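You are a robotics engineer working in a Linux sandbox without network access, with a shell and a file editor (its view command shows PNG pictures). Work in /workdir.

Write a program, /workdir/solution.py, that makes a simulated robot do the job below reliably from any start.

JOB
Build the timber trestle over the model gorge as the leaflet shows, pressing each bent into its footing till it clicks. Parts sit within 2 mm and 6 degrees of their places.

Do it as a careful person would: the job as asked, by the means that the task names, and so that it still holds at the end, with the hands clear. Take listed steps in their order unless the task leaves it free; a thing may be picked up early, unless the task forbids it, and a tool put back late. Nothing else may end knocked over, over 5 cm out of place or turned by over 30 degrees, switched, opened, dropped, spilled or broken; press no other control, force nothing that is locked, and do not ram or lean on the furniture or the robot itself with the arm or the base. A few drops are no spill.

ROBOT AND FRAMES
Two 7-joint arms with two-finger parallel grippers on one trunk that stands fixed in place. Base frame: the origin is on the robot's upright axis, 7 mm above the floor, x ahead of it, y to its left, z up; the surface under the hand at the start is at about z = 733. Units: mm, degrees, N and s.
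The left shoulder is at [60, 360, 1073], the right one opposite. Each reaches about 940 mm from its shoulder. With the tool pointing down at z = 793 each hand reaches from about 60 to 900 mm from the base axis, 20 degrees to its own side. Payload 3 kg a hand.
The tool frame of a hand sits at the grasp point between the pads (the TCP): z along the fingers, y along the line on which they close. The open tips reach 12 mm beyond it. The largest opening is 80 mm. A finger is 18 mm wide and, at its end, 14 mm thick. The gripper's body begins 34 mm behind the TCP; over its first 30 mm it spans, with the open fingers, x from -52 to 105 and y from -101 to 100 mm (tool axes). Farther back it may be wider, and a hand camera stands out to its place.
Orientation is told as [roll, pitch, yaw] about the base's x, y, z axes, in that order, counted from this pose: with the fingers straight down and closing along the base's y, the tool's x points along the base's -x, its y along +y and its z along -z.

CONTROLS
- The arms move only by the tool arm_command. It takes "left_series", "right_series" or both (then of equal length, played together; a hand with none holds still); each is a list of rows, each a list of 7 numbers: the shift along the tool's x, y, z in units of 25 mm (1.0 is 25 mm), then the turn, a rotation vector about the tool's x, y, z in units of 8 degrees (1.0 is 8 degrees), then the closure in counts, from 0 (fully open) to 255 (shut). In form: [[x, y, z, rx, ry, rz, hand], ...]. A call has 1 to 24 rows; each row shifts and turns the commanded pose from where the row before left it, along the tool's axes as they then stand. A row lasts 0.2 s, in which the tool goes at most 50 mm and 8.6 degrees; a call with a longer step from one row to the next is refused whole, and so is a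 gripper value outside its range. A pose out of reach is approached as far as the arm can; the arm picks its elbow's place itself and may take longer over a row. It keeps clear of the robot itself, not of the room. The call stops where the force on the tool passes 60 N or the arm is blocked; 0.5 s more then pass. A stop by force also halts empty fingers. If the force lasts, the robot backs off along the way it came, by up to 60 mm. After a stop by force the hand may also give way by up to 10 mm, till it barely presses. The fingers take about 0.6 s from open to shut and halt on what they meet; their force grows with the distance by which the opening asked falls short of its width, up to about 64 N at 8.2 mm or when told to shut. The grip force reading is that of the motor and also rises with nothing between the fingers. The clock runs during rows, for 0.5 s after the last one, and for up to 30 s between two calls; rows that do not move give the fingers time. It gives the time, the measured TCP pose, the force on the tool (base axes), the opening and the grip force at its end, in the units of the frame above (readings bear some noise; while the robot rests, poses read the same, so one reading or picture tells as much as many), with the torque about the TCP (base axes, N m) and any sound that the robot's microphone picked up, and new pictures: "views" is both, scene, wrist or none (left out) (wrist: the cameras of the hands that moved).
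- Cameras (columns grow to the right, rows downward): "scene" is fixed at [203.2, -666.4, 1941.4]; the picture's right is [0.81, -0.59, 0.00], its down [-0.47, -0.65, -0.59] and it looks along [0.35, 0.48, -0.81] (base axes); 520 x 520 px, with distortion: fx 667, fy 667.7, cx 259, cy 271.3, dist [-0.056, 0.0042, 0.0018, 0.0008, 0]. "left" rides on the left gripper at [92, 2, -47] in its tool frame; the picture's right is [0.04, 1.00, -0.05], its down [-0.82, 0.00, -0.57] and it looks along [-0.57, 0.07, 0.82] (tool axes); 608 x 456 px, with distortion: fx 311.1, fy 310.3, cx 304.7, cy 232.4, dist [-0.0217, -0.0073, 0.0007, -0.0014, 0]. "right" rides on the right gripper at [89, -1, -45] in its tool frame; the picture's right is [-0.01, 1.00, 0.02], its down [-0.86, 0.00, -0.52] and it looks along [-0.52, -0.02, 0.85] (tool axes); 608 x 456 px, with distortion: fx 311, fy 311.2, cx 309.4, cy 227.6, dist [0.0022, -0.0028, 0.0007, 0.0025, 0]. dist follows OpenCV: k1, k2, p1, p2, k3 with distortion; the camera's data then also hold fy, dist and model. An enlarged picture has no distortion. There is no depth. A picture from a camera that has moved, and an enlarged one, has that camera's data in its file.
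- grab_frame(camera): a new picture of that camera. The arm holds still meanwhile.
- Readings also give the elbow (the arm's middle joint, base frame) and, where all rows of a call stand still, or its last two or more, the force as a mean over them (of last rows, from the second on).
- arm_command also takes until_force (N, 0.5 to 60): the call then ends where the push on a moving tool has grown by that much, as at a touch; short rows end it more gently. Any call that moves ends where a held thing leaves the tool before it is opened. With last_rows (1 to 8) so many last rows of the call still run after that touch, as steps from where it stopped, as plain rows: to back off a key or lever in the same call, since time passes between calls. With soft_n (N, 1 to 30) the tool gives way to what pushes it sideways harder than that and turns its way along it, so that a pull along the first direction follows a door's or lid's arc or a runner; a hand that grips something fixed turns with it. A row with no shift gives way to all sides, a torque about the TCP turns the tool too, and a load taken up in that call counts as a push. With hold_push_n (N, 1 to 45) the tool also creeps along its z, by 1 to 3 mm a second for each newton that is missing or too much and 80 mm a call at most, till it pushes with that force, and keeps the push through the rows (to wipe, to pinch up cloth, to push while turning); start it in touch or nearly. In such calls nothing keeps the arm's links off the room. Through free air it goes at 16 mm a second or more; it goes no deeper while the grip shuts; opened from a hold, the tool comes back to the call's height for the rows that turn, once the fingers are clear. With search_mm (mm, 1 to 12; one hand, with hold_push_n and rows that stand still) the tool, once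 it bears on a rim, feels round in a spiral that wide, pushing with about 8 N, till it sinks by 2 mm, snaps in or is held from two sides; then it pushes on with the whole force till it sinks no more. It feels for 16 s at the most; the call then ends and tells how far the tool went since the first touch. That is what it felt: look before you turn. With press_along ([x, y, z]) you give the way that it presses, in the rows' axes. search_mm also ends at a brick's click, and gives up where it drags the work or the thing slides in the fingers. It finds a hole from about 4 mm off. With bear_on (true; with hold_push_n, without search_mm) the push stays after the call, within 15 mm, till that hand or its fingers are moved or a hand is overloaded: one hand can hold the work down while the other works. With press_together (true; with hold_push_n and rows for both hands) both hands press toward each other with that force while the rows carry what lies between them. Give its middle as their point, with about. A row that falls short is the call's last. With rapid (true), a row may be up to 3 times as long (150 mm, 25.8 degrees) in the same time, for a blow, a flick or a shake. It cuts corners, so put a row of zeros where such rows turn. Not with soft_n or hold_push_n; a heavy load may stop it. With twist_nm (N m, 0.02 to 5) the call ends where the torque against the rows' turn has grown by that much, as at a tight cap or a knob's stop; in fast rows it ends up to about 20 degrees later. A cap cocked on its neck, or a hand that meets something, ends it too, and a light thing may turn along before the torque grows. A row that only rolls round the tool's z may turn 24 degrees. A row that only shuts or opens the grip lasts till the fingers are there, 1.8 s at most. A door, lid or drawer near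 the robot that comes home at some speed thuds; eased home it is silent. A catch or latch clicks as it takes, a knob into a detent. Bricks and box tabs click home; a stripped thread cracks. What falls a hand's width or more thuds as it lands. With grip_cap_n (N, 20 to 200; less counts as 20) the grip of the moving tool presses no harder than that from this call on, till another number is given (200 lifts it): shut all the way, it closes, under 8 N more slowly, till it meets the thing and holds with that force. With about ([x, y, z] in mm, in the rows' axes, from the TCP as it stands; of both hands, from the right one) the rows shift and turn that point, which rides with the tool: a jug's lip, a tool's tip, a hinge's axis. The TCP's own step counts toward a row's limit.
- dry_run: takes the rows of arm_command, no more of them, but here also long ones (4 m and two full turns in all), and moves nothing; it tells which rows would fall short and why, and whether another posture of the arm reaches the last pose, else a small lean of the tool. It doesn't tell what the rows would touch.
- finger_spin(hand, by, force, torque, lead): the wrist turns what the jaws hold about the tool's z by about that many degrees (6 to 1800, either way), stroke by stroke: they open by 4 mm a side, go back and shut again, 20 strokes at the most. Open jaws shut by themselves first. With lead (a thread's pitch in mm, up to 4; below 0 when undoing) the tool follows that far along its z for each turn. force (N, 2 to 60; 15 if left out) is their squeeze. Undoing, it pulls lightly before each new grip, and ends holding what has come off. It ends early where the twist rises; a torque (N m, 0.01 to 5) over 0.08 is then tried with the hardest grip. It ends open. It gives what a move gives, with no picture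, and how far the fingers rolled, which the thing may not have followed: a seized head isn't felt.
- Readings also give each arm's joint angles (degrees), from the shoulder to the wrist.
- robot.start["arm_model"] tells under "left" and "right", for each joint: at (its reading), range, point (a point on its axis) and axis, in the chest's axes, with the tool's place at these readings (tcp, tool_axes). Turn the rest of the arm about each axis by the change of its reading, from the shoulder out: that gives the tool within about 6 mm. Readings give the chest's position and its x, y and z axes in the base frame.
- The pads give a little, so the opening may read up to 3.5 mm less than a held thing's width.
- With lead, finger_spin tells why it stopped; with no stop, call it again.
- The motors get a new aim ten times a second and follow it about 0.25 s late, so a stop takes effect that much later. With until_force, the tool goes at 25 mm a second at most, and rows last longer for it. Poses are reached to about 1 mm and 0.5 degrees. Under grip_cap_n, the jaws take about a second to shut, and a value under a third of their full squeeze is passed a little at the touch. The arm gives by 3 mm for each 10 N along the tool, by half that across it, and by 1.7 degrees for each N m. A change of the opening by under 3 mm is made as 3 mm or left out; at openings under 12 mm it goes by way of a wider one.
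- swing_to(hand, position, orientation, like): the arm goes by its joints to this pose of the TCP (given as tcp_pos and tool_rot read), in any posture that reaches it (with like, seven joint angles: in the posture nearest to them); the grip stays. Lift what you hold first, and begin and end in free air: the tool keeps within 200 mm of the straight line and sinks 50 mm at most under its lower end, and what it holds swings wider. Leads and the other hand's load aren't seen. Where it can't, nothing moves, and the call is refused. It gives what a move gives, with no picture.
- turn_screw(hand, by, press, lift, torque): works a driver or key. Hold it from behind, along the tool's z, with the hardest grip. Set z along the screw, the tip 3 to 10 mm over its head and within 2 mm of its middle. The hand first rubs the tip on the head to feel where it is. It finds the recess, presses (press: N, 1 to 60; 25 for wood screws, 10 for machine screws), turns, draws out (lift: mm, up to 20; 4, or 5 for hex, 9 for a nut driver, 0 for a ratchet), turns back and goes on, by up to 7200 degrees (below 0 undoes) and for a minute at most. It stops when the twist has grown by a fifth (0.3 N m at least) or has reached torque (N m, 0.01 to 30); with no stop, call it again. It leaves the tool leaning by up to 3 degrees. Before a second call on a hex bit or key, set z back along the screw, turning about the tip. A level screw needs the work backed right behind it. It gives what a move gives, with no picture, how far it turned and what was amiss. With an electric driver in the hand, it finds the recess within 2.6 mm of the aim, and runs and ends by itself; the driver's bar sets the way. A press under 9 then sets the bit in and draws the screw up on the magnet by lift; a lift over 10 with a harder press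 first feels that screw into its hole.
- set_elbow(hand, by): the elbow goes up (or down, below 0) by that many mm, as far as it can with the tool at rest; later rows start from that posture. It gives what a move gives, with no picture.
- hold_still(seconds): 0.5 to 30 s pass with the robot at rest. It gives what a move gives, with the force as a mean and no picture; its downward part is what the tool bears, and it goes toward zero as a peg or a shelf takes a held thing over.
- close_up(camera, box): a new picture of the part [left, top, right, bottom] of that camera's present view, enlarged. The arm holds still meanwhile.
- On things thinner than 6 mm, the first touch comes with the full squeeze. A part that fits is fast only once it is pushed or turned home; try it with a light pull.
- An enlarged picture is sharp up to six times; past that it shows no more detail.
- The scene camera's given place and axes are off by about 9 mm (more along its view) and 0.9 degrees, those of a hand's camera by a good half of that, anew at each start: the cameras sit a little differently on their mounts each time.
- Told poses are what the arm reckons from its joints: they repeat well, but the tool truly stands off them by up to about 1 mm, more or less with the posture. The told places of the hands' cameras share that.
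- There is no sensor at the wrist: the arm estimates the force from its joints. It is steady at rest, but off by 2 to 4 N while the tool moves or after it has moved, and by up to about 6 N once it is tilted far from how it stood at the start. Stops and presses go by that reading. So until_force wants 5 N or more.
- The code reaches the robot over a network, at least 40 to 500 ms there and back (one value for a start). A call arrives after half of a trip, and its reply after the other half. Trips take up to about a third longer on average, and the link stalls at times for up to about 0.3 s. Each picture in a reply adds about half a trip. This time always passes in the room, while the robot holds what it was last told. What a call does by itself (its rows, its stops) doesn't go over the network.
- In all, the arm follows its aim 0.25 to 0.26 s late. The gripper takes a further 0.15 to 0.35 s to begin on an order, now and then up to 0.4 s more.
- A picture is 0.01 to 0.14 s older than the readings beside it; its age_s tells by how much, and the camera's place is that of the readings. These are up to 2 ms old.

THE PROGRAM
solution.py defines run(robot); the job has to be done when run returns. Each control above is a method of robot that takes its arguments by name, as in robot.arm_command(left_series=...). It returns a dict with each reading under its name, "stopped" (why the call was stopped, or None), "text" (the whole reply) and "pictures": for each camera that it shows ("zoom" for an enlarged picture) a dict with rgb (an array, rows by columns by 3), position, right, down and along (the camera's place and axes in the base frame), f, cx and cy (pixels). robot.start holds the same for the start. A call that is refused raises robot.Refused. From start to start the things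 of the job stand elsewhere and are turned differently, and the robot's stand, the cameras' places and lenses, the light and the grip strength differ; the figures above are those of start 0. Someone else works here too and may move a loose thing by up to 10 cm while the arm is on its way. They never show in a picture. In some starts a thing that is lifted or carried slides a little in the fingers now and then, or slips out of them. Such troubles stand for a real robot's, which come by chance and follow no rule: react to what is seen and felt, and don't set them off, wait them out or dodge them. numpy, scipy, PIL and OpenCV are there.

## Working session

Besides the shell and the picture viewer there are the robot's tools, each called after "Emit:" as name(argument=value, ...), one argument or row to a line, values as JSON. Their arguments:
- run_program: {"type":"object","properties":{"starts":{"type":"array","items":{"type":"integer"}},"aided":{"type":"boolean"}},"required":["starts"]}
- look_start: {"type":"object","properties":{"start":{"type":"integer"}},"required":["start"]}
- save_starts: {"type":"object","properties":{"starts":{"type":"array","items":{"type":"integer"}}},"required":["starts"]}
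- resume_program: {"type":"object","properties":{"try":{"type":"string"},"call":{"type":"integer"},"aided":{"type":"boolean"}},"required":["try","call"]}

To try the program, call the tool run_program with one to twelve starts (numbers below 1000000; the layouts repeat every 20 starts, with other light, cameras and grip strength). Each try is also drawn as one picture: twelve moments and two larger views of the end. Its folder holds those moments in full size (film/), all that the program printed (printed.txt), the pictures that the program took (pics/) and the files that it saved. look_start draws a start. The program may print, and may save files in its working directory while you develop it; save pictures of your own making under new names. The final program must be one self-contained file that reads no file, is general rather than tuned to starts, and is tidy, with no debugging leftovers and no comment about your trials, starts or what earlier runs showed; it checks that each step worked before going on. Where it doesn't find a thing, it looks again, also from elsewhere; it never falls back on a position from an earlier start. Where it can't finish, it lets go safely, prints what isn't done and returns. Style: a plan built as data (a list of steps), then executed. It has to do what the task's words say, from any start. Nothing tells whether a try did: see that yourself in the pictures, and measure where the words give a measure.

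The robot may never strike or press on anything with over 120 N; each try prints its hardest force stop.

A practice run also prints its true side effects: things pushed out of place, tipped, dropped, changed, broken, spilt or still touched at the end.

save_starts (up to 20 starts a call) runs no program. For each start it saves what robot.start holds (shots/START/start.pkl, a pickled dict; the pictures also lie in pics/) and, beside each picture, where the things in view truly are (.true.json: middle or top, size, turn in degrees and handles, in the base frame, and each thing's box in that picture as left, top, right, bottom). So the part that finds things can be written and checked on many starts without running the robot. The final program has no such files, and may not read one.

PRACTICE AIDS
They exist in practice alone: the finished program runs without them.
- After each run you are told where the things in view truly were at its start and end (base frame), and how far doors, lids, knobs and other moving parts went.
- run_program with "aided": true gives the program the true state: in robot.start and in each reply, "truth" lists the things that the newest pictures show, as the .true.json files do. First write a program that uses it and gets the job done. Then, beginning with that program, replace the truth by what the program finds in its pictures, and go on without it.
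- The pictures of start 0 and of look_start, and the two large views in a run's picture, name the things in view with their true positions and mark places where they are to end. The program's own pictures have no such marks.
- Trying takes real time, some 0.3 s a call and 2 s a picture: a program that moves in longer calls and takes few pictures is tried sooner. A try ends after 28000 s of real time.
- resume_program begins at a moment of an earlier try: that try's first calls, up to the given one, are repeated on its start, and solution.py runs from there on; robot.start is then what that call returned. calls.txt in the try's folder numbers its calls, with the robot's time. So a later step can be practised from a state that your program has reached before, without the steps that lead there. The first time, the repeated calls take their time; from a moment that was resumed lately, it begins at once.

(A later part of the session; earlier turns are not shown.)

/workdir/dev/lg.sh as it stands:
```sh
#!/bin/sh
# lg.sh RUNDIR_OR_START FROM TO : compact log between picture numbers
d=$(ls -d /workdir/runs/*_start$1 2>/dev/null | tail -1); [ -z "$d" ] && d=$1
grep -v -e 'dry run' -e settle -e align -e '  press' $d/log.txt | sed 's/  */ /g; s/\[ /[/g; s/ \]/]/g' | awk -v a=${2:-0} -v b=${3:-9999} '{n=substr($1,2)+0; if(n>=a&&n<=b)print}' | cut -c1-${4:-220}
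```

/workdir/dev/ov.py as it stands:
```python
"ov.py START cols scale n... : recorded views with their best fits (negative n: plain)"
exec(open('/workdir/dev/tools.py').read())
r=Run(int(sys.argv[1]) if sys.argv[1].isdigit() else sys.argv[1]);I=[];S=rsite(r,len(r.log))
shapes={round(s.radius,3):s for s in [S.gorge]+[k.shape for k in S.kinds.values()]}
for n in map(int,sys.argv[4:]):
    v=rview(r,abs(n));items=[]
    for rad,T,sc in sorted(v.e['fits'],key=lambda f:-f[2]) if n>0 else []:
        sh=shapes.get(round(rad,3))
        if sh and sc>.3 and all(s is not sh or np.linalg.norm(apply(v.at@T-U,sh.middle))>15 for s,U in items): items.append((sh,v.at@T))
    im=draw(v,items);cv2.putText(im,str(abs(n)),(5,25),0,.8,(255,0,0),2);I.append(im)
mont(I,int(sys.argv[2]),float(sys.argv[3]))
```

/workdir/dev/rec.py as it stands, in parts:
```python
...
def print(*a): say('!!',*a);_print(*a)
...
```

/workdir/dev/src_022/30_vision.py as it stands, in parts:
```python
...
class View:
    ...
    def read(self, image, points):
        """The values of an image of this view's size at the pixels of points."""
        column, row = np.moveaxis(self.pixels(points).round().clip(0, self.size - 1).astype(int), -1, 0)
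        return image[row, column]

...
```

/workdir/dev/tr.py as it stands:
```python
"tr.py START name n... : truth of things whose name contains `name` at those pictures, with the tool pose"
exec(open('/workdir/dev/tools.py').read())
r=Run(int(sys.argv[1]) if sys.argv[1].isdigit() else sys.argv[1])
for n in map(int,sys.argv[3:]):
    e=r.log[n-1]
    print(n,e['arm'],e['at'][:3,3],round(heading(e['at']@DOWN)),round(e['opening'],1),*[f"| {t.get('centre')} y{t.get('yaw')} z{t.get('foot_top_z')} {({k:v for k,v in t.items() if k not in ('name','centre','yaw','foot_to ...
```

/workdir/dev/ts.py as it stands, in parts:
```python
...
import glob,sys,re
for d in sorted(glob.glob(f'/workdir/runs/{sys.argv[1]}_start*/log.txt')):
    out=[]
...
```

```bash
cd /workdir && python3 dev/tr.py 66 track 173 175 183 191 199 201 203 205 207 209 211 213 219 221 223 && python3 dev/ov.py 66 4 0.6 172 173 174 175 182 183 200 201 202 203 220 221
```

```text
173 right [771.74 -29.41 851.24] 4 9.9 | [738.0, 14.0, 840.0] y-86.0 z[836.0, 844.0] {'tilt': 0}
175 right [772.09 -29.21 846.59] 4 9.9 | [738.0, 14.0, 840.0] y-86.0 z[836.0, 844.0] {'tilt': 0}
183 right [771.41 -29.64 846.48] 4 9.9 | [738.0, 14.0, 840.0] y-86.0 z[836.0, 844.0] {'tilt': 0}
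191 right [770.99 -29.35 846.61] 3 9.9 | [738.0, 14.0, 840.0] y-86.0 z[836.0, 844.0] {'tilt': 0}
199 right [770.97 -29.48 850.81] 3 9.9 | [738.0, 14.0, 840.0] y-86.0 z[836.0, 844.0] {'tilt': 0}
201 right [770.4  -28.21 849.02] 4 9.9 | [738.0, 14.0, 840.0] y-86.0 z[836.0, 844.0] {'tilt': 0}
203 right [770.92 -29.9  851.38] -12 9.9 | [742.0, 15.0, 842.0] y-91.0 z[831.0, 853.0] {'tilt': 14}
205 right [771.66 -30.85 862.45] -11 9.9 | [742.0, 15.0, 842.0] y-91.0 z[831.0, 853.0] {'tilt': 14}
207 right [770.9  -30.17 859.04] -1 9.9 | [742.0, 15.0, 842.0] y-91.0 z[831.0, 853.0] {'tilt': 14}
209 right [771.2  -29.38 859.27] 3 9.9 | [742.0, 15.0, 842.0] y-91.0 z[831.0, 853.0] {'tilt': 14}
211 right [771.87 -29.68 846.72] 3 9.9 | [742.0, 15.0, 842.0] y-91.0 z[831.0, 853.0] {'tilt': 14}
213 right [774.15 -29.07 853.61] 3 9.9 | [742.0, 15.0, 842.0] y-91.0 z[831.0, 853.0] {'tilt': 14}
219 right [770.92 -29.45 852.08] 3 9.9 | [742.0, 15.0, 842.0] y-91.0 z[831.0, 853.0] {'tilt': 14}
221 right [770.37 -29.91 846.03] 2 10.0 | [751.0, 17.0, 839.0] y-98.0 z[821.0, 858.0] {'tilt': 19}
223 right [769.49 -30.72 896.58] 2 80.0 | [799.0, 37.0, 806.0] y-135.0 z[737.0, 875.0] {'tilt': 34}
```

View /tmp/m.png

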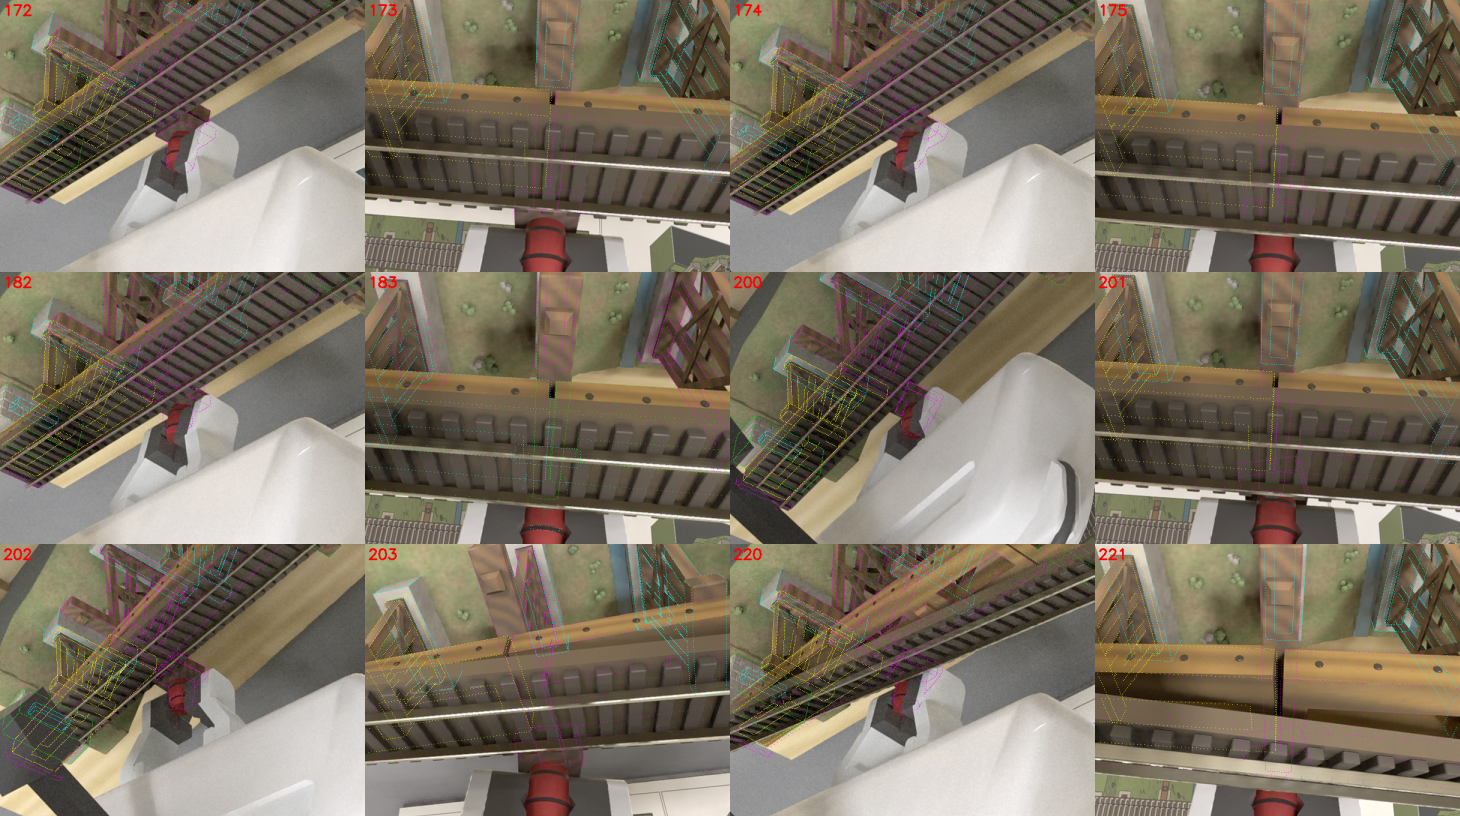

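```bash
cd /workdir && cat src/30_vision.py
```

```text
# ---------------------------------------------------------------- pictures

# Middle and half width of each colour's tones, counted from the grey of the footings.
COLOURS = {
    "grass": ((-0.5, -0.04, 0.35), (0.62, 0.11, 0.2)),
    "stone": ((0.0, -0.005, 0.0), (0.65, 0.04, 0.08)),
    "dark timber": ((-1.0, 0.21, 0.24), (0.8, 0.11, 0.22)),
    "light timber": ((-0.25, 0.29, 0.44), (0.5, 0.16, 0.3)),
    "sleepers": ((-0.8, 0.07, 0.03), (0.45, 0.07, 0.13)),
    "red": ((-0.4, 0.85, 0.4), (0.9, 0.45, 0.55)),
}


def camera_pose(picture):
    axes = np.array([picture["right"], picture["down"], picture["along"]], float).T
    return pose(picture["position"], Rotation.from_matrix(axes).as_matrix())


class View:
    """An undistorted picture. `told` is the camera's pose as reported, `at` the corrected one (to `wobble` mm)."""

    def __init__(self, picture, correction=np.eye(4), grey=None):
        self.rgb = np.ascontiguousarray(picture["rgb"], np.uint8)
        self.f = float(picture["f"])
        self.centre = np.array([picture["cx"], picture["cy"]], float) - 0.5
        if picture.get("dist") is not None:
            lens = np.array([[self.f, 0, self.centre[0]], [0, picture.get("fy", self.f), self.centre[1]], [0, 0, 1]])
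            ideal = lens.copy()
            ideal[1, 1] = self.f
            self.rgb = cv2.undistort(self.rgb, lens, np.array(picture["dist"], float), None, ideal)
        self.size = np.array(self.rgb.shape[1::-1])
        self.told = camera_pose(picture)
        self.at = self.told @ correction
        self.covers, self.wobble = [], 0.6
        self._tones, self._edges = {}, {}
        self.grey = np.median(self.tones(1.2), (0, 1)) if grey is None else grey

    def tones(self, blur):
        """Logarithmic brightness and two colour differences: steps in them do not depend on the light."""
        if blur not in self._tones:
            r, g, b = cv2.split(np.log(cv2.GaussianBlur(self.rgb.astype(np.float32), (0, 0), 0.6) + 14))
            self._tones[blur] = cv2.GaussianBlur(cv2.merge([(r + g + b) / 3, r - g, (r + g) / 2 - b]), (0, 0), blur)
        return self._tones[blur]

    def likeness(self, middle, width):
        """How well each pixel matches a colour, from 0 to 1."""
        off = (self.tones(0.7) - np.float32(self.grey + middle)) / np.float32(width)
        return 1 / (1 + (np.square(off * off) @ np.ones(3, np.float32)) ** 2)

    def edge_maps(self, slack):
        """For eight directions: how clearly, in percent, an edge with that normal passes within `slack` pixels."""
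        slack = max(1, round(slack))
        if slack not in self._edges:
            blur = 0.7 if slack < 4 else 1.2 if slack < 8 else 2.0
            dx, dy = (cv2.Sobel(self.tones(blur), -1, *d, scale=0.3 * np.hypot(blur, 0.9)) for d in ((1, 0), (0, 1)))
            xx, yy, xy = (cv2.GaussianBlur(p.sum(2), (0, 0), blur) for p in (dx * dx, dy * dy, dx * dy))
            maps = []
            for angle in np.arange(8) * np.pi / 4:
                share = np.maximum((xx - yy) * np.float32(np.cos(angle)) + 2 * xy * np.float32(np.sin(angle)), 0)
                found = cv2.dilate((share / (xx + yy + 0.05 ** 2)) ** 2, disc(slack))
                maps.append(cv2.GaussianBlur(found, (0, 0), 0.6 * slack))
            self._edges[slack] = np.int8(np.rint(100 * np.array(maps) - 50 * np.mean(maps, 0)))
        return self._edges[slack]

    def flat(self, points):
        """Pixels of points given in the camera's axes."""
        return points[..., :2] / np.maximum(points[..., 2:], 1.0) * self.f + self.centre

    def pixels(self, points):
        return self.flat(apply(inverse(self.at), points))

    def shows(self, pixels, border=2):
        return np.all((pixels >= border) & (pixels <= self.size - 1 - border), -1)

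    def sees(self, points, covers=(), border=4):
        """Which of the points are in the picture and behind none of the covers (shape, pose, margin)."""
        local = apply(inverse(self.at), points)
        seen = self.shows(self.flat(local), border) & (local[:, 2] > 20)
        for shape, at, grow in [*covers, *self.covers]:
            if seen.any():
                seen[seen] = ~shape.hides(apply(inverse(at), self.at[:3, 3]), apply(inverse(at), points[seen]), grow)
        return seen

    def depths(self, covers):
        """How far each pixel sees before it comes near one of the covers. Those at the border see nothing."""
        coarse = self.size // 2
        pixels = (np.mgrid[:coarse[0], :coarse[1]].T.reshape(-1, 2) + 0.5) * self.size / coarse - 0.5
        eye, ends = self.at[:3, 3], self.at[:3, 3] + 2000 * self.rays(pixels)
        shares = np.min([shape.meets(apply(inverse(at), eye), apply(inverse(at), ends), grow)
                         for shape, at, grow in [*covers, *self.covers]], 0)
        depths = cv2.erode(np.float32(2000 * shares).reshape(coarse[::-1]), disc(1))
        return np.pad(cv2.resize(depths, tuple(self.size - 2), interpolation=cv2.INTER_NEAREST), 1)

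    def read(self, image, points):
        """The values of an image of this view's size at the pixels of points."""
        column, row = np.moveaxis(self.pixels(points).round().clip(0, self.size - 1).astype(int), -1, 0)
        return image[row, column]

    def tone(self, points):
        """The usual tone of those of the points that are in the picture."""
        shown = self.shows(self.pixels(points))
        return np.median(self.read(self.tones(0.7), points[shown | ~shown.any()]), 0)

    def rays(self, pixels):
        slopes = (np.asarray(pixels, float) - self.centre) / self.f
        return np.concatenate([slopes, np.ones_like(slopes[..., :1])], -1) @ self.at[:3, :3].T

    def on_level(self, pixels, z):
        rays = self.rays(pixels)
        return self.at[:3, 3] + rays * (z - self.at[2, 3]) / np.minimum(rays[..., 2:], -1e-3)


def disc(radius):
    return cv2.getStructuringElement(cv2.MORPH_ELLIPSE, (2 * radius + 1, 2 * radius + 1))


def sample(image, pixels):
    grid = np.ascontiguousarray(pixels, np.float32).reshape(pixels.shape[0], -1, 2)
    found = cv2.remap(image, grid, None, cv2.INTER_LINEAR, borderMode=cv2.BORDER_REPLICATE)
    return found.reshape(pixels.shape[:-1] + image.shape[2:])


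# ---------------------------------------------------------------- fitting shapes to edges

def visible_edges(view, shape, seen_as, covers, among=slice(None)):
    """Indices, pixels and picture normals of the edge points of a shape whose pose in the camera is seen_as."""
    index = shape.edges_seen(np.linalg.inv(seen_as)[:3, 3], among)
    points = apply(seen_as, shape.points[index])
    keep = view.sees(apply(view.at, points), covers)
    index, points = index[keep], points[keep]
    pixels = view.flat(points)
    along = view.flat(points + shape.along[index] @ seen_as[:3, :3].T) - pixels
    keep = np.linalg.norm(along, axis=1) * points[:, 2] / view.f > 0.3
    return index[keep], pixels[keep], unit(along[keep, ::-1] * (1, -1))


def edge_offsets(view, pixels, normals, reach):
    """Offsets along the normals of the three best steps in tone within reach, and their strengths."""
    blur = 0.7 if reach < 7 else 1.2 if reach < 16 else 2.0
    pitch = 0.7 * blur
    steps = np.arange(-int(reach / pitch) - 2, int(reach / pitch) + 3) * pitch
    line = pixels[:, None] + steps[:, None] * normals[:, None]
    side = (normals[:, ::-1] * (1, -1))[:, None] * 1.5 * blur
    tones = [sample(view.tones(blur), line + k * side) for k in (-2, -1, 0, 1, 2)]
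    mean = sum(tones) / 5
    across = np.linalg.norm(mean[:, 2:] - mean[:, :-2], axis=2) / (2 * pitch) * np.hypot(blur, 0.9) * 2.5
    skew = np.linalg.norm(tones[3] - tones[1], axis=2)[:, 2:-2] / (3 * blur) * np.hypot(blur, 0.9) * 2.5
    before, here, after = across[:, :-2], across[:, 1:-1], across[:, 2:]
    strength = np.where((here > before) & (here >= after) & (skew < 0.5 * here + 0.02), here, 0)
    offset = steps[2:-2] + pitch * np.clip(0.5 * (before - after) / np.minimum(before - 2 * here + after, -1e-9), -1, 1)
    best = np.argsort(-strength, 1)[:, :3]
    return np.take_along_axis(offset, best, 1), np.take_along_axis(strength, best, 1)


def lone_edges(pixels, normals, apart=3.0):
    """False for edge points that have a parallel edge so close by that the two blur into one."""
    delta = pixels[None] - pixels[:, None]
    across = np.abs((delta * normals[:, None]).sum(2))
    near = (delta ** 2).sum(2) < 64
    return ~(near & (across > 0.6) & (across < apart) & (np.abs(normals @ normals.T) > 0.95)).any(1)


def on_outline(view, shape, seen_as, pixels, normals):
    """Which edge points have the shape on one side only."""
    back = np.linalg.inv(view.at @ seen_as)
    one, two = (shape.hides(apply(back, view.at[:3, 3]), apply(back, view.at[:3, 3] + 2000 * view.rays(pixels + k * normals)))
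                for k in (-2, 2))
    return one ^ two


@dataclass
class Fit:
    values: np.ndarray
    scores: list
    counts: list

    @property
    def score(self):
        """Share of the expected edge points at which the pictures show an edge."""
        return float(np.dot(self.scores, self.counts) / max(sum(self.counts), 25))

    @property
    def evidence(self):
        """Of two fits to the same pictures, the one that explains more edges has more of this."""
        return (self.score - 0.3) * sum(self.counts)


def fit_edges(sights, poses_of, leeway, reaches, values, most=350):
    """Find the values for which the shapes' edges lie on the pictures' edges.

    sights: (view, shape, covers); poses_of(values): the shape's pose in the camera for each sight;
    leeway: how far each value may plausibly be from zero; reaches: search widths in mm, round by round;
    values: where to start.
    """
    leeway = np.asarray(leeway, float)
    for reach in reaches:
        found, counts = [], []
        for (view, shape, covers), seen_as in zip(sights, poses_of(values)):
            index, pixels, normals = visible_edges(view, shape, seen_as, covers)
            counts.append(len(index))
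            keep = np.arange(len(index))[::len(index) // most + 1]
            per_mm = view.f / max(apply(seen_as, shape.points[index].mean(0) if len(index) else shape.middle)[2], 20)
            width = max(reach * per_mm, 2.0)
            if width < 7:
                keep = keep[lone_edges(pixels[keep], normals[keep])]
            index, pixels, normals = index[keep], pixels[keep], normals[keep]
            offset, strength = edge_offsets(view, pixels, normals, width) if len(index) else np.zeros((2, 0, 3))
            trust = strength ** 2 / (strength ** 2 + 0.07 ** 2) * np.sqrt(strength / (strength[:, :1] + 1e-9))
            if reach > 1.2 and (outer := on_outline(view, shape, seen_as, pixels, normals)).sum() > 0.1 * len(index):
                trust[~outer] *= 0.15
            found.append((view, shape.points[index], normals, (pixels * normals).sum(1)[:, None] + offset, trust,
                          np.full(len(index), width), np.full(len(index), max(0.8, 0.16 * per_mm))))
        goal, trust, width, close = (np.concatenate([f[k] for f in found]) for k in (3, 4, 5, 6))

        def lines(trial):
            return np.concatenate([(f[0].flat(apply(T, f[1])) * f[2]).sum(1) for f, T in zip(found, poses_of(trial))])

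        here = lines(values)
        slopes = np.array([(lines(values + 1e-3 * row) - here) * 1e3 for row in np.diag(leeway)]).T
        change, rows = np.zeros(len(leeway)), np.arange(len(here))
        for share in (0.7, 0.5, 0.35, 0.25, 0.2, 0.2):
            errors = goal - (here + slopes @ change)[:, None]
            weights = trust / (1 + (errors / (share * width[:, None] + 0.2)) ** 2) ** 2
            pick = weights.argmax(1)
            weight = weights[rows, pick] / (0.25 * width + 0.8) ** 2
            normal = slopes.T @ (slopes * weight[:, None]) + np.eye(len(leeway))
            change = np.linalg.solve(normal, slopes.T @ (weight * (goal[rows, pick] - here)) - values / leeway)
        values = values + change * leeway
    hits = (np.minimum(trust * 2.5, 1) * (np.abs(goal - lines(values)[:, None]) < close[:, None])).max(1)
    scores = [h.mean() if len(h) else 0.0 for h in np.split(hits, np.cumsum([len(f[1]) for f in found])[:-1])]
    return Fit(values, scores, counts)


def fit_pose(shape, views, guess, leeway, reaches, covers=(), tries=1, pivot=None):
    """The pose near the guess that fits the pictures.

    leeway: three shifts and three turns in the pivot's frame, which is the shape's middle unless given.
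    Further tries start from ever farther round the guess.
    Each of several cameras may stand a little beside its reckoned place.
    """
    pivot = pose(apply(guess, shape.middle)) if pivot is None else pivot
    back = inverse(pivot) @ guess
    leeway = np.maximum([*leeway, *np.repeat([view.wobble * (len(views) > 1) for view in views], 2)], 1e-3)

    def placed(values):
        return pivot @ nudged(np.eye(4), values) @ back

    def poses_of(values):
        return [shift(*aside) @ inverse(view.at) @ placed(values) for view, aside in zip(views, values[6:].reshape(-1, 2))]

    def fit_from(start):
        return fit_edges([(view, shape, covers) for view in views], poses_of, leeway, reaches, np.pad(start, (0, 2 * len(views))))

    best = fit_from(np.zeros(6))
    for k, start in enumerate(np.random.default_rng(0).normal(size=(tries - 1, 6))):
        if best.score < 0.8 - 0.01 * k and (fit := fit_from((0.8 + 0.1 * k) * start * leeway[:6])).score > best.score + 0.02:
            best = fit
    return placed(best.values), best


def ends_offset(kind, views, at, covers, reach):
    """How far the track lies along itself from a pose, by where its picture stops repeating from tie to tie."""
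    half, top, step = kind.shape.high[1], kind.sketch.high[2], kind.pitch / 12
    count = int(reach / step)
    offsets = step * np.arange(-count, count + 1)
    support = -np.abs(offsets) / 100
    for view, side in itertools.product(views, (-1, 1)):
        _, y, z = apply(inverse(at), view.at[:3, 3])
        end = half + np.clip(2.2 * (side * y - half) / max(z, 1), -1.4, 1.4)
        points = apply(at, [(x, side * (end + step * k), top) for k in range(-count - 36, count + 12) for x in range(-11, 12, 2)])
        tones = np.where(view.sees(points, covers)[:, None], sample(view.tones(0.7), view.pixels(points)[None])[0], np.nan)
        tones = tones.reshape(-1, 12, 3)
        change = np.square(tones[12:] - tones[:-12]).sum(2)
        breaks = np.nan_to_num((change / (change + 0.2 ** 2)).mean(1) - 0.3)
        support += np.correlate(breaks, np.repeat([-1, -1, 1], 12) / 12)[::side]
    return offsets[support.argmax()]


def socket_is_opposite(kind, views, at, covers):
    """Whether a block's socket is in the face that should be its top, judged by the better seen of the two faces."""
    looks = [(0, False)]
    for view, (z, side) in itertools.product(views, ((0, -1), (kind.shape.high[2], 1))):
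        points = apply(at, grid((0, 0, z), (15, 2, 0), 0.5))
        if view.sees(points, covers).all():
            light = view.read(view.tones(0.7), points)[:, 0].reshape(9, -1).mean(0)
            hollow = np.abs(light[3:] - light[:-3]).max() > 0.09
            looks.append((side * unit(view.at[:3, 3] - points[0]) @ at[:3, 2], hollow == (side > 0)))
    return max(looks)[1]


def fit_part(kind, views, guess, leeway, reaches, covers, tries=1, pivot=None, lengthwise=20):
    at, fit = fit_pose(kind.shape, views, guess, leeway, reaches, covers, tries, pivot)
    if kind.pitch:
        at = at @ shift(y=ends_offset(kind, views, at, covers, lengthwise))
        at, fit = fit_pose(kind.shape, views, at, leeway, reaches[1:], covers, pivot=pivot)
    return at, fit


# ---------------------------------------------------------------- searching for shapes

def grid(middle, half, pitch):
    axes = [m + pitch * np.arange(-int(h / pitch), int(h / pitch) + 1) for m, h in zip(middle, half)]
    return np.stack(np.meshgrid(*axes), -1).reshape(-1, len(axes))


class Search:
    """Looks for a shape by rating many poses at once. masks: for each view, where the shape's core points may show."""

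    def __init__(self, shape, core, views, masks, covers=()):
        self.shape, self.core, self.views = shape, core, views
        self.masks = [cv2.dilate(mask, disc(1)) for mask in masks]
        self.depths = [view.depths(covers) for view in views]
        shares = np.cumsum(shape.lengths ** -0.5)
        self.some = np.searchsorted(shares, np.linspace(0, shares[-1], 130))

    def promising(self, points):
        """Which of the points lie near the masks in most of the pictures that have them in sight."""
        seen, matched = np.zeros((2, len(points)))
        for k, (view, mask) in enumerate(zip(self.views, self.masks)):
            *_, (index,), (shows,) = self.project(k, np.eye(4)[None], points)
            seen += shows
            matched += shows & (cv2.dilate(cv2.blur(mask, (5, 5)), disc(round(view.f / 80))).take(index) > 0.6)
        return matched > np.maximum(0.7 * seen, min(1, len(self.views) - 1))

    def project(self, k, poses, points):
        """Camera matrices of the poses and, for each, the points' columns, rows, flat indices and whether they show."""
        view = self.views[k]
        lens = np.array([[view.f, 0, view.centre[0]], [0, view.f, view.centre[1]], [0, 0, 1]])
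        matrices = np.moveaxis(lens @ inverse(view.at)[:3] @ poses, 1, 0).astype(np.float32, order="C")
        x, y, z = matrices @ np.c_[points, np.ones(len(points))].T.astype(np.float32)
        width, height = view.size.tolist()
        column, row = (np.clip(p / z.clip(1) + 0.5, 0, n - 1) for p, n in ((x, width), (y, height)))
        index = row.astype(np.int32) * width + column.astype(np.int32)
        return matrices, column, row, index, z.clip(1) < self.depths[k].take(index)

    def tint(self, k, poses):
        *_, index, seen = self.project(k, poses, self.core)
        return self.masks[k].take(index), seen

    def outline(self, k, poses, slack):
        view, shape, some = self.views[k], self.shape, self.some
        matrices, column, row, index, seen = self.project(k, poses, shape.points[some])
        dx, dy, dz = matrices[..., :3] @ shape.along[some].T.astype(np.float32)
        layer = (np.arctan2(column * dz - dx, dy - row * dz) * (8 / np.pi) + 8.5).astype(np.int32) & 7
        eyes = np.einsum("nji,nj->ni", poses[:, :3, :3], view.at[:3, 3] - poses[:, :3, 3])
        one, two = (eyes @ side.T > (side * shape.points[some]).sum(1) for side in shape.sides[:, some])
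        edges = view.edge_maps(slack * view.f / np.median(matrices[2, :, 3]).clip(50))
        return edges.take(index + layer * edges[0].size), seen & ((one ^ two) | (one & ~shape.smooth[some]))

    def pooled(self, measure, poses, *more):
        """The mean of a measure over all points that show; less where few do."""
        total, shown = np.zeros((2, len(poses)))
        for k, view in enumerate(self.views):
            inside = np.flatnonzero(view.shows(view.pixels(poses[:, :3] @ np.r_[self.shape.middle, 1])))
            for some in np.array_split(inside, len(inside) // 2000 + 1) if len(inside) else ():
                values, seen = measure(k, poses[some], *more)
                total[some] += (values * seen).mean(1)
                shown[some] += seen.mean(1)
        return total / (shown + 0.2)

    def rate(self, poses, slack=None):
        tint = self.pooled(self.tint, poses)
        return 0.8 * tint + self.pooled(self.outline, poses, slack) / 100 if slack else tint

    def distinct(self, poses, scores, apart, count):
        """Indices of the best poses that differ from all better ones."""
        corners = poses[:, :3] @ np.r_[np.c_[self.shape.low, self.shape.high, self.shape.corners[1]], [[1, 1, 1]]]
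        left, best = np.argsort(-scores), []
        while len(left) and len(best) < count:
            best.append(left[0])
            left = left[np.abs(corners[left] - corners[left[0]]).max((1, 2)) > apart]
        return best

    def find(self, turns, places, slack, leeway, count=3):
        """The likeliest poses, best first. They start as shift(place) @ turn and may stray by about the leeway."""
        shifts = np.zeros((len(places), 4, 4))
        shifts[:, :3, 3] = places
        tints = np.array([self.rate(shifts + turn) for turn in turns])
        order = np.argsort(-tints, axis=None)[:min((tints > 0.4).sum(), 60000)]
        if not len(order):
            return []
        turn, place = np.divmod(order, len(places))
        poses = np.array(turns)[turn] + shifts[place]
        poses = poses[self.distinct(poses, self.rate(poses, slack), 2 * slack, 8 * count)]
        random, brood = np.random.default_rng(0), 50
        for share in (1, 0.8, 0.6, 0.45, 0.3):
            steps = random.normal(size=(len(poses) * brood, 6)) * leeway * share
            steps[::brood] = 0
            trials = np.repeat(poses @ pose(self.shape.middle), brood, 0)
            trials[:, :3, 3] += steps[:, :3]
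            trials[:, :3, :3] = Rotation.from_rotvec(steps[:, 3:], degrees=True).as_matrix() @ trials[:, :3, :3]
            trials = trials @ pose(-self.shape.middle)
            scores = self.rate(trials, slack * (1 if share > 0.7 else 0.45))
            pick = scores.reshape(-1, brood).argmax(1) + brood * np.arange(len(poses))
            poses, scores = trials[pick], scores[pick]
        return list(poses[self.distinct(poses, scores, 1.5 * slack, count)])
```

```bash
cd /workdir && cat > dev/sl.py <<'E'
"sl.py RUNPREFIX.. : all in-hand fits that took a 'slid' alternative"
import sys,glob,re
for pre in sys.argv[1:]:
  for d in sorted(glob.glob(f'/workdir/runs/{pre}*')):
    try: L=open(d+'/log.txt').read().splitlines()
    except: continue
    step='';prev='';sl=[]
    for l in L:
        l=re.sub(r' +',' ',l).replace('[ ','[').replace(' ]',']')
        if 'STEP' in l: step=l.split('the ')[1][:8]+l[-5:]
        elif 'slid ' in l and '!!' not in l: sl.append(l.split()[-2])
        elif 'in hand' in l:
            if sl:
                m=re.findall(r'\[([^\]]*)\]',l)
                f=lambda s:' '.join(f'{float(x):.0f}' for x in s.split())
                if max(abs(float(x)) for x in m[1].split())>1.2 or max(abs(float(x)) for x in m[2].split())>4:
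                    print(d[-11:].replace('_start','/').strip('s/'),m[0].split()[0],step,prev,','.join(sl),'|',f(m[1]),'|',f(m[2]),'|',m[3],'|',m[4])
            sl=[];prev='hover'
        elif 'touch' in l or 'again' in l: prev='T'+re.findall(r'\[([^\]]*)\]',l)[1].split()[2]
        elif 'closed' in l: prev='first'
E
python3 dev/sl.py 020 022
```

```text
020/10 67 medium b left first 6 | 2 0 -1 | 1 -0 0 | 0.51 0.97 | 654, 184
020/10 80 short beright hover 0,3 | 4 -0 1 | 0 -0 -0 | 0.48 0.63 | 431, 362
020/10 100 short beright hover 35 | -3 -0 -0 | 0 -0 0 | 0.42 0.74 | 395, 350
020/10 105 short be left first 10 | 4 0 -2 | -1 0 -0 | 0.39 0.73 | 462, 268
020/10 213 platform left first 1,3 | 0 -3 0 | 1 1 -33 | 0.92 0.9 | 70, 70
020/14 150 track iniddle hover 24 | 3 -0 0 | 0 -0 0 | 0.66 0.63 0.72 | 45, 429, 230
020/14 165 track iniddle hover 6,28 | 12 0 0 | -0 0 -0 | 0.82 0.62 0.68 | 68, 415, 220
020/14 195 track iniddle hover 24 | 2 0 -0 | 0 -0 0 | 0.13 0.67 0.72 | 39, 434, 230
020/14 240 track iniddle hover 0 | 4 0 0 | 0 0 0 | 0.64 0.73 0.72 | 47, 429, 229
020/14 264 track iniddle T2.8 8 | -10 0 -0 | 0 0 -0 | 0.86 0.64 0.74 | 50, 457, 231
020/14 288 track iniddle hover 0 | 4 0 0 | 0 -0 0 | 0.62 0.68 0.71 | 52, 427, 226
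020/14 351 track iniddle hover 11 | 4 -0 -0 | 0 -0 0 | 0.7 0.75 0.75 | 54, 429, 225
020/14 384 track iniddle hover 0 | -10 -0 -0 | 0 -0 0 | 0.62 0.5 0.76 | 458, 14, 240
020/14 396 track iniddle hover 24 | 8 -0 0 | -0 0 -0 | 0.63 0.67 0.74 | 427, 33, 236
020/16 139 track iniddle T2.55 3 | 2 -0 -0 | -0 0 0 | 0.72 0.54 0.6 | 410, 102, 179
020/16 148 track iniddle hover 6 | -2 0 0 | 0 -0 -0 | 0.6 0.43 0.58 | 420, 85, 182
020/16 169 track iniddle T2.58 1 | 3 -0 -0 | -0 0 0 | 0.72 0.51 0.62 | 408, 94, 179
020/16 196 track iniddle hover 6 | -3 0 0 | 0 -0 -0 | 0.62 0.27 0.65 | 420, 82, 182
020/16 208 track iniddle hover 1 | 3 -0 -0 | -0 0 0 | 0.63 0.46 0.59 | 408, 92, 177
020/16 236 platformright T-0.05 2 | 0 -0 -0 | 0 1 15 | 0.75 0.86 | 12, 15
020/18 138 track iniddle hover 1 | -3 0 0 | -0 -0 0 | 0.6 1. 0.71 | 427, 20, 189
020/18 150 track iniddle hover 2 | -3 -0 0 | 0 0 -0 | 0.62 0.71 0.72 | 428, 25, 191
020/18 165 track iniddle hover 3 | -3 -0 0 | -0 0 0 | 0.62 1. 0.69 | 427, 23, 188
020/18 189 track iniddle T2.19 1 | 2 0 -0 | -1 0 0 | 0.65 0.5 0.73 | 418, 28, 189
020/18 225 track iniddle T2.6 3 | 2 -0 -0 | -0 0 0 | 0.67 0.38 0.72 | 420, 28, 188
020/18 240 track iniddle hover 0,6 | 6 -0 0 | -0 -0 0 | 0.83 0.61 0.7 | 23, 414, 188
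020/18 246 track iniddle T0.01 24 | 10 -0 -0 | -0 0 0 | 1. 0.63 0.68 | 4, 376, 189
020/18 276 track iniddle hover 24 | -8 -0 -0 | 0 -0 0 | 0. 0.7 0.69 | 0, 441, 189
020/18 282 track iniddle hover 7 | 6 -0 -0 | -0 -0 -0 | 0.88 0.62 0.7 | 25, 415, 188
020/18 285 track iniddle hover 3 | 4 0 -0 | 0 0 0 | 0.92 0.71 0.68 | 12, 421, 187
020/18 288 track iniddle T0.36 6,19 | 8 0 0 | 0 0 -0 | 0.5 0.67 0.7 | 2, 378, 188
020/18 321 track iniddle hover 6 | -12 -0 0 | 0 -0 -0 | 1. 0.59 0.69 | 1, 451, 188
020/18 339 track iniddle hover 12 | -12 -0 0 | -0 0 0 | 0. 0.58 0.72 | 1, 452, 189
020/18 342 track iniddle hover 7 | 7 0 -0 | -0 -0 0 | 0.78 0.6 0.73 | 27, 415, 187
020/18 357 track iniddle hover 2 | -12 0 -0 | -0 -0 -0 | 0.71 0.59 0.68 | 31, 451, 188
020/18 372 track iniddle hover 8 | -11 -0 0 | -0 0 0 | 0.62 0.61 0.73 | 13, 450, 188
020/18 381 track iniddle hover 16 | -12 0 -0 | 0 -0 -0 | 0.56 0.49 0.7 | 57, 451, 188
020/18 384 track iniddle hover 6,9 | -11 -0 0 | 0 0 0 | 0.47 0.49 0.71 | 81, 450, 177
020/18 390 track iniddle hover 6 | -12 -0 0 | 0 -0 0 | 0.69 0.43 0.83 | 128, 450, 146
020/18 393 track iniddle T2.62 6 | -13 -0 0 | -0 -0 -0 | 0.78 0.3 0.85 | 154, 451, 199
020/18 402 track iniddle hover 0 | -12 -0 -0 | 0 0 0 | 0.9 0.35 0.83 | 196, 452, 278
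020/18 414 track iniddle hover 0 | -12 0 0 | -0 0 0 | 0.83 0.27 0.8 | 287, 452, 210
020/18 450 track iniddle hover 0 | 3 -0 0 | 0 0 0 | 0.33 0.71 0.71 | 12, 421, 185
020/18 459 track iniddle hover 2 | -12 1 3 | 1 0 0 | 0.13 0.49 0.66 | 30, 452, 199
020/18 474 track iniddle hover 6 | -11 -0 0 | -0 -0 -0 | 0.67 0.53 0.71 | 90, 451, 181
020/18 477 track iniddle hover 6 | -12 -0 0 | 0 0 0 | 0.76 0.4 0.77 | 114, 452, 168
020/18 483 track iniddle hover 1,17 | -10 -0 0 | 0 0 0 | 0.75 0.4 0.93 | 162, 450, 176
020/18 486 track iniddle T2.68 6,9 | -11 0 0 | -0 -0 -0 | 0.87 0.32 0.86 | 187, 451, 248
020/18 492 track iniddle hover 6 | -13 -0 0 | -0 -0 -0 | 0.91 0.18 0.76 | 201, 452, 292
020/18 510 track iniddle hover 11 | -12 -1 0 | -0 0 0 | 0. 0.63 0.73 | 1, 451, 186
020/18 534 track iniddle T2.78 3 | 5 -0 0 | 0 0 -0 | 0.93 0.64 0.7 | 14, 418, 186
020/7 207 platformright T-0.47 1 | 0 0 -0 | -4 0 -15 | 0.33 1. | 9, 19
022/66 175 platformright T0.28 3,8,11 | 2 -0 2 | -0 -8 -0 | 0.71 0.67 | 16, 9
022/66 183 platformright T-0.05 8,30 | 1 -0 7 | 0 19 -0 | 0.67 0.56 | 7, 18
022/66 185 platformright hover 13,25 | 1 -0 -6 | -1 -18 -0 | 0.88 1. | 85, 12
022/66 191 platformright T-0.25 8,30 | 0 -0 6 | -0 19 0 | 1. 0.5 | 6, 20
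022/66 193 platformright hover 13 | 1 -0 -6 | -0 -18 0 | 0.88 1. | 82, 13
022/66 201 platformright T2.35 0,1 | 1 1 1 | 0 -9 -15 | 0.71 0.67 | 23, 9
022/66 203 platformright hover 9 | -0 0 1 | -1 5 1 | 0.74 0.4 | 26, 21
022/66 205 platformright hover 6 | -1 -1 -3 | -2 5 9 | 0.44 0.79 | 99, 69
022/66 211 platformright T0.67 2,8 | 3 0 2 | 0 2 0 | 0.37 1. | 15, 10
022/66 221 platformright T-0.5 1 | 1 1 2 | 0 -4 -15 | 1. 0.88 | 8, 10
022/69 194 platformright first 4 | -0 -2 0 | -1 -0 35 | 0.73 0.89 | 55, 83
022/69 208 platformright T0.44 2 | 1 -1 -0 | 0 0 15 | 0.53 0.94 | 17, 21
022/71 151 track iniddle hover 0 | -2 -0 -0 | -0 0 -0 | 0.66 0.67 0.48 | 414, 156, 316
022/71 188 platformright hover 0,2 | 0 -1 0 | 0 0 15 | 0.65 0.8 | 39, 32
022/71 190 platformright hover 1 | -0 1 0 | 0 -1 -16 | 0.74 0.69 | 89, 88
022/73 146 track iniddle T0.52 0 | 2 -0 0 | -0 -0 -0 | 0.72 1. 0.76 | 431, 1, 282
022/73 167 platformright first 2 | -2 -0 1 | -0 0 22 | 0.79 0.94 | 59, 88
022/73 179 platformright T-0.11 1 | -0 1 -0 | -0 -0 -15 | 0.82 0.79 | 19, 20
022/75 166 platformright T0.05 1 | -0 -0 -0 | -0 0 -15 | 0. 0.89 | 0, 22
022/79 168 platformright first 2 | -0 -1 1 | -1 1 28 | 0.87 0.85 | 51, 89
022/79 182 platformright T-0.47 2,3 | 0 1 -0 | -0 1 -30 | 0.47 0.85 | 17, 21
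```

```bash
cd /workdir && for d in runs/020_start* runs/022_start*; do [ -f $d/log.txt ] && grep -A12 "GRASP platform" $d/log.txt | grep -v -e settle -e align -e watcher -e unwind -e slid | sed 's/  */ /g; s/\[ /[/g; s/ \]/]/g' | awk -v d=${d#runs/} '/GRASP/{g=$0;n=0} /closed/{c=$0} /in hand/{if(n++==0){sub(/.*GRASP platform /,"",g);sub(/ to .*/,"",g);sub(/.*closed /,"",c);sub(/ \[[^[]*$/,"",c);h=$0;sub(/.*in hand /,"",h);sub(/ off.*/,"",h);print d,g,"|",c,"|",h}}'; done | sed 's/_start/\//' | cut -c1-190
```

```text
020/1 right 3 from [543. -234. 745.] 0 [0. 0. 13.] [-0. 0. 0.] 12 12 | [0.11 0.12 -0.16] 10.9 12.3 | [-0.22 0.46 0.4] [-0.06 -0.18 0.23] [0.88 0.8] [77, 80]
020/1 right 4 from [566. 64. 759.] 0 [-0. 0. -5.] [-0. 0. 0.] 12 12 | [-0.15 0.21 -0.03] 10.9 12.3 | [0.02 0.01 0.35] [-0.41 -0.42 0.06] [0.87 0.94] [99, 106]
020/10 right 4 from [552. -286. 745.] 0 [-0. -0. 20.] [0. 0. -2.] 12 12 | [0.04 0.28 -0.38] 11.1 12.2 | [0.01 -2.54 0.3] [0.94 1.03 -32.79] [0.92 0.9] [70, 70]
020/10 right 4 from [556. 0. 745.] 0 [-0. 0. -2.] [0. 0. -2.] 12 12 | [-0.45 -0.96 -0.09] 11.0 12.2 | [0.47 -0.52 0.42] [0.41 1.13 0.43] [0.88 0.98] [64, 53]
020/10 right 4 from [554. -0. 745.] 0 [-0. 0. -2.] [0. 0. -2.] 12 12 | [-0.08 -0.62 -0.75] 11.0 12.2 | [1.48 -0.65 -0.7] [-0.58 0.12 -0.65] [0.78 0.91] [104, 95]
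020/14 left 4 from [480. -187. 747.] 0 [0. -0. -17.] [-0. 0. 1.] 12 12 | [-0.33 0.09 -0.47] 10.1 11.6 | [0.05 -0.95 0.14] [-0.07 1.03 -0.56] [0.98 0.88] [40, 66]
020/14 right 7 from [550. -8. 747.] 0 [-0. -5. 1.] [0. -5. 1.] 12 12 | [-0.39 0.11 -0.28] 10.1 11.6 | [0.3 -0.54 0.33] [-0.19 0.02 -0.26] [0.83 0.97] [93, 94]
020/16 right 3 from [525. -257. 753.] 0 [0. 0. 9.] [-0. -0. -5.] 12 12 | [-0.24 0.34 -0.63] 10.8 12.3 | [1.28 0.15 0.2] [0.29 0.32 0.92] [0.9 0.9] [59, 80]
020/16 right 5 from [561. -222. 753.] 0 [0. -0. -37.] [0. 0. -5.] 12 12 | [-0.38 -0. -0.04] 10.8 12.3 | [0.54 0.14 0.24] [0.05 0.24 -0.28] [0.86 0.82] [44, 57]
020/3 left 4 from [482. -263. 748.] 0 [0. -0. -34.] [0. 0. -3.] 12 12 | [0.07 -0.29 -0.36] 10.8 12.0 | [0.78 0.68 0.14] [-0.16 -0.28 -0.38] [0.73 0.9] [66, 72]
020/3 right 4 from [560. 205. 762.] 0 [-0. -0. 55.] [0. 0. -3.] 12 12 | [-0.43 -0.47 -0.48] 10.8 12.0 | [0.17 0.07 0.58] [-0.38 0.45 -0.13] [0.71 0.65] [61, 59]
020/7 left 4 from [560. -20. 751.] 0 [-0. -0. 6.] [-0. 0. 6.] 12 12 | [-0.19 0.03 -0.09] 10.2 11.6 | [0.53 -0.11 1.05] [0.25 0.72 0.49] [0.82 0.82] [54, 64]
020/7 left 11 from [650. 370. 750.] 0 [9. -5. 63.] [1. -10. 6.] 12 12 | [-0.07 0.16 0.69] 10.2 11.6 | [0.93 -0.06 -0.13] [0.41 -1.84 0.64] [0.85 0.42] [86, 57]
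022/12 left 4 from [566. -72. 743.] 0 [0. 0. 9.] [-0. 0. 3.] 12 12 | [-0.54 -0.11 0.58] 10.6 11.5 | [0.38 0.34 0.74] [-0.16 0.33 0.] [0.8 0.92] [37, 67]
022/12 left 21 from [687. 296. 756.] 0 [-16. -11. -56.] [1. -20. 3.] 12 12 | [0.1 0.06 -0.56] 10.2 11.5 | [-0.81 1.04 0.87] [0.8 0.78 0.01] [0.62 0.66] [101, 90]
022/64 left 3 from [526. 14. 762.] 0 [0. -0. -43.] [0. 0. -4.] 12 12 | [-0.46 -0.23 -0.54] 10.8 11.9 | [1.03 -0.57 0.19] [0.35 -0.31 -0.19] [0.94 0.81] [66, 74]
022/64 right 4 from [476. 22. 749.] 0 [0. 0. 85.] [-0. -0. -4.] 12 12 | [0.08 -0.46 -0.51] 10.8 11.9 | [0.63 0.49 0.12] [-0.41 -1.02 -0.18] [0.86 0.85] [95, 74]
022/66 left 5 from [561. -213. 745.] 0 [0. -0. -45.] [-0. 0. 4.] 11 12 | [0.14 -0.75 -0.54] 9.9 11.5 | [-0.68 0.07 0.06] [-0.12 0.39 -0.51] [0.97 0.9] [31, 56]
022/66 right 8 from [552. 126. 745.] 0 [0. -5. 4.] [0. -5. 4.] 11 12 | [-0.68 0.37 -0.09] 10.0 11.5 | [0.14 -0.3 0.46] [-0.27 -1.28 -0.22] [0.87 0.96] [95, 47]
022/69 left 4 from [494. -6. 746.] 0 [-0. 0. -11.] [-0. -0. -1.] 12 12 | [-0.04 -0.41 0.67] 10.6 12.0 | [0.02 0.19 0.2] [0.17 -0.77 -0.42] [0.71 0.68] [66, 58]
022/69 right 4 from [493. 2. 746.] 0 [-0. 0. -1.] [-0. -0. -1.] 12 12 | [0.2 -0.04 -0.26] 10.6 12.0 | [-0.05 -1.8 0.37] [-0.83 -0.07 35.28] [0.73 0.89] [55, 83]
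022/69 right 4 from [494. -0. 746.] 0 [0. -0. -4.] [-0. -0. -1.] 12 12 | [-0. -0.1 -0.54] 10.6 12.0 | [-0.54 0.26 0.01] [-0.53 0.51 -0.3] [0.69 0.96] [86, 91]
022/71 left 4 from [484. -147. 752.] 0 [0. -0. -28.] [0. -0. 6.] 12 12 | [-0.63 0.06 -0.32] 11.2 12.1 | [-0.89 0.34 -0.08] [-0.37 -0.15 -0.56] [0.92 0.78] [37, 78]
022/71 right 5 from [566. 73. 765.] 0 [0. 0. 25.] [-0. 0. 6.] 12 12 | [0.04 -0.38 0.33] 11.2 12.1 | [0.31 -0.49 -0.35] [-0.52 -2.01 -0.35] [0.79 0.66] [103, 78]
022/73 left 4 from [671. 213. 765.] 0 [-0. -0. 5.] [-0. 0. 2.] 12 12 | [0.12 0.17 0.13] 10.6 11.9 | [-1.2 -0.71 0.55] [0.05 0.69 -0.22] [0.86 0.91] [51, 64]
022/73 right 4 from [534. 179. 752.] 1 [-0. -0. 22.] [-0. 0. 2.] 12 12 | [0.05 0.49 -1.23] 10.7 11.9 | [-1.51 -0.47 0.96] [-0.46 0.23 21.76] [0.79 0.94] [59, 88]
022/73 right 4 from [519. -0. 751.] 0 [-0. -0. 68.] [-0. 0. 2.] 12 12 | [-0.01 0.07 0.03] 10.6 11.9 | [-0.05 -0.46 0.41] [-0.33 -0.5 -0.21] [0.76 0.84] [93, 66]
022/75 left 5 from [553. 237. 747.] 0 [-0. 0. -0.] [-0. 0. 2.] 12 8 | [0.59 0.67 -0.55] 10.9 12.0 | [0.47 -0.13 0.34] [0.09 0.11 -1.01] [0.9 0.86] [52, 68]
022/75 right 5 from [530. 20. 747.] 0 [-0. -0. 50.] [-0. 0. 2.] 12 8 | [0.04 0.19 -0.62] 10.9 12.0 | [0.41 0.49 0.39] [0.1 -3.91 0.09] [0.77 0.52] [39, 55]
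022/77 left 4 from [466. -257. 754.] 1 [0. -0. -65.] [-0. -0. -2.] 12 12 | [-0.23 0.16 -0.7] 10.6 12.0 | [0.65 0.19 0.03] [0.31 -0.65 0.08] [0.95 0.89] [65, 65]
022/77 right 11 from [541. 279. 754.] 0 [10. -3. 75.] [-0. -10. -2.] 12 12 | [0.33 -0.36 -0.48] 10.6 12.0 | [1.22 -0.04 -0.73] [0.42 -2.01 1.09] [0.61 0.89] [90, 66]
022/78 right 4 from [505. -24. 743.] 0 [-0. -0. 11.] [-0. 0. 2.] 11 12 | [0.02 -0.2 -0.04] 10.1 11.5 | [-0.12 -0.42 -0.06] [-0.07 0.35 0.37] [0.73 0.92] [74, 59]
022/78 left 24 from [608. 283. 743.] 0 [-3. 30. 4.] [1. -30. -178.] 11 12 | [-0.13 0.12 -0.98] 10.1 11.5 | [-0.81 0.34 -0.09] [-0.51 0.61 -0.83] [0.79 0.8] [52, 50]
022/79 right 4 from [475. -81. 747.] 1 [-0. -0. 22.] [0. 1. -2.] 12 12 | [0.73 -0.49 -0.03] 10.5 11.6 | [0.31 0.17 1.03] [0.04 -0.11 0.86] [0.76 0.72] [33, 62]
022/79 right 3 from [505. 65. 747.] 0 [0. 0. 35.] [0. 0. -2.] 12 12 | [0.67 0.16 -0.38] 10.5 11.6 | [-0.09 -1.29 0.57] [-1.21 0.61 27.85] [0.87 0.85] [51, 89]
022/79 right 4 from [499. -1. 747.] 1 [1. -0. -3.] [0. 0. -2.] 12 12 | [0.16 -0.27 0.15] 10.5 11.6 | [-0.37 0.25 0.22] [-0.22 -0.14 -0.52] [0.64 0.9] [73, 65]
```

```bash
cd /workdir && python3 dev/tr.py 69 barrel 191 192 193 194 195; python3 dev/tr.py 69 platform 191 192 193 194 195; sh dev/lg.sh 69 190 197 160; python3 dev/ov.py 69 4 0.6 192 -193 193 194
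```

```text
191 left [519.18 -19.04 960.8 ] -137 79.9 | [493.0, 3.0, 746.0] y-2.0 z[737.0, 756.0] {'tilt': 0} | [663.0, -15.0, 841.0] y-91.0 z[832.0, 850.0] {'tilt': 0}
192 right [497.19   2.29 806.08] -1 79.9 | [493.0, 3.0, 746.0] y-2.0 z[737.0, 756.0] {'tilt': 0} | [663.0, -15.0, 841.0] y-91.0 z[832.0, 850.0] {'tilt': 0}
193 left [ 578.84  118.09 1153.43] -45 79.9 | [663.0, -15.0, 841.0] y-91.0 z[832.0, 850.0] {'tilt': 0} | [717.0, -112.0, 853.0] y-37.0 z[844.0, 862.0] {'tilt': 0}
194 right [ 720.24 -112.82  863.15] -1 10.6 | [663.0, -15.0, 841.0] y-91.0 z[832.0, 850.0] {'tilt': 0} | [717.0, -112.0, 853.0] y-37.0 z[844.0, 862.0] {'tilt': 0}
195 right [654.95 -48.52 970.6 ] -37 79.5 | [494.0, 0.0, 746.0] y86.0 z[737.0, 756.0] {'tilt': 0} | [663.0, -15.0, 841.0] y-91.0 z[832.0, 850.0] {'tilt': 0}
191 left [519.18 -19.04 960.8 ] -137 79.9 | [493.0, 3.0, 746.0] y-2.0 z[737.0, 756.0] {'tilt': 0} | [663.0, -15.0, 841.0] y-91.0 z[832.0, 850.0] {'tilt': 0}
192 right [497.19   2.29 806.08] -1 79.9 | [493.0, 3.0, 746.0] y-2.0 z[737.0, 756.0] {'tilt': 0} | [663.0, -15.0, 841.0] y-91.0 z[832.0, 850.0] {'tilt': 0}
193 left [ 578.84  118.09 1153.43] -45 79.9 | [663.0, -15.0, 841.0] y-91.0 z[832.0, 850.0] {'tilt': 0} | [717.0, -112.0, 853.0] y-37.0 z[844.0, 862.0] {'tilt': 0}
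194 right [ 720.24 -112.82  863.15] -1 10.6 | [663.0, -15.0, 841.0] y-91.0 z[832.0, 850.0] {'tilt': 0} | [717.0, -112.0, 853.0] y-37.0 z[844.0, 862.0] {'tilt': 0}
195 right [654.95 -48.52 970.6 ] -37 79.5 | [494.0, 0.0, 746.0] y86.0 z[737.0, 756.0] {'tilt': 0} | [663.0, -15.0, 841.0] y-91.0 z[832.0, 850.0] {'tilt': 0}
[191 1577] found platf[493, 2, 746]L0:0.82
[191 1581] GRASP platform right 4 from [493. 2. 746.] 0 [-0. 0. -1.] [-0. -0. -1.] 12 12 to [717. -112. 831.] 0
[192 1584] pregrasp 50 [0.71 -0.14 0.22 -0.02 -0.1 -0.08] 0.97
[192 1589] closed [0.2 -0.04 -0.26] 10.6 12.0 [2.9 1. -0.8]
[192 1595] watcher [-179.55 242.05 424.1] [-16.04 -4.2 -45.77]
[194 1602] slid 4 0.83
[194 1602] in hand [-0.05 -1.8 0.37] [-0.83 -0.07 35.28] [0.73 0.89] [55, 83] off [0.42 -0.04 12.35] [0.8 -0.1 -35.48]
[194 1602] !! Setback (fit the platform on the right): it has slid too far in the fingers.
[194 1625] unwind right [329. -500. 1069.] [-147. 71. 132. 155. -44. 88. 15.] [-28. -46. 0. 159. 0. 67. -28.] None
[196 1633] board [0.1 -0.14 0. -0. -0. -0.02] 0.87
[196 1637] unwind right [330. -500. 1070.] [-57. -51. 27. 158. 22. 71. -47.] [-28. -46. 0. 159. 0. 67. -28.] None
```

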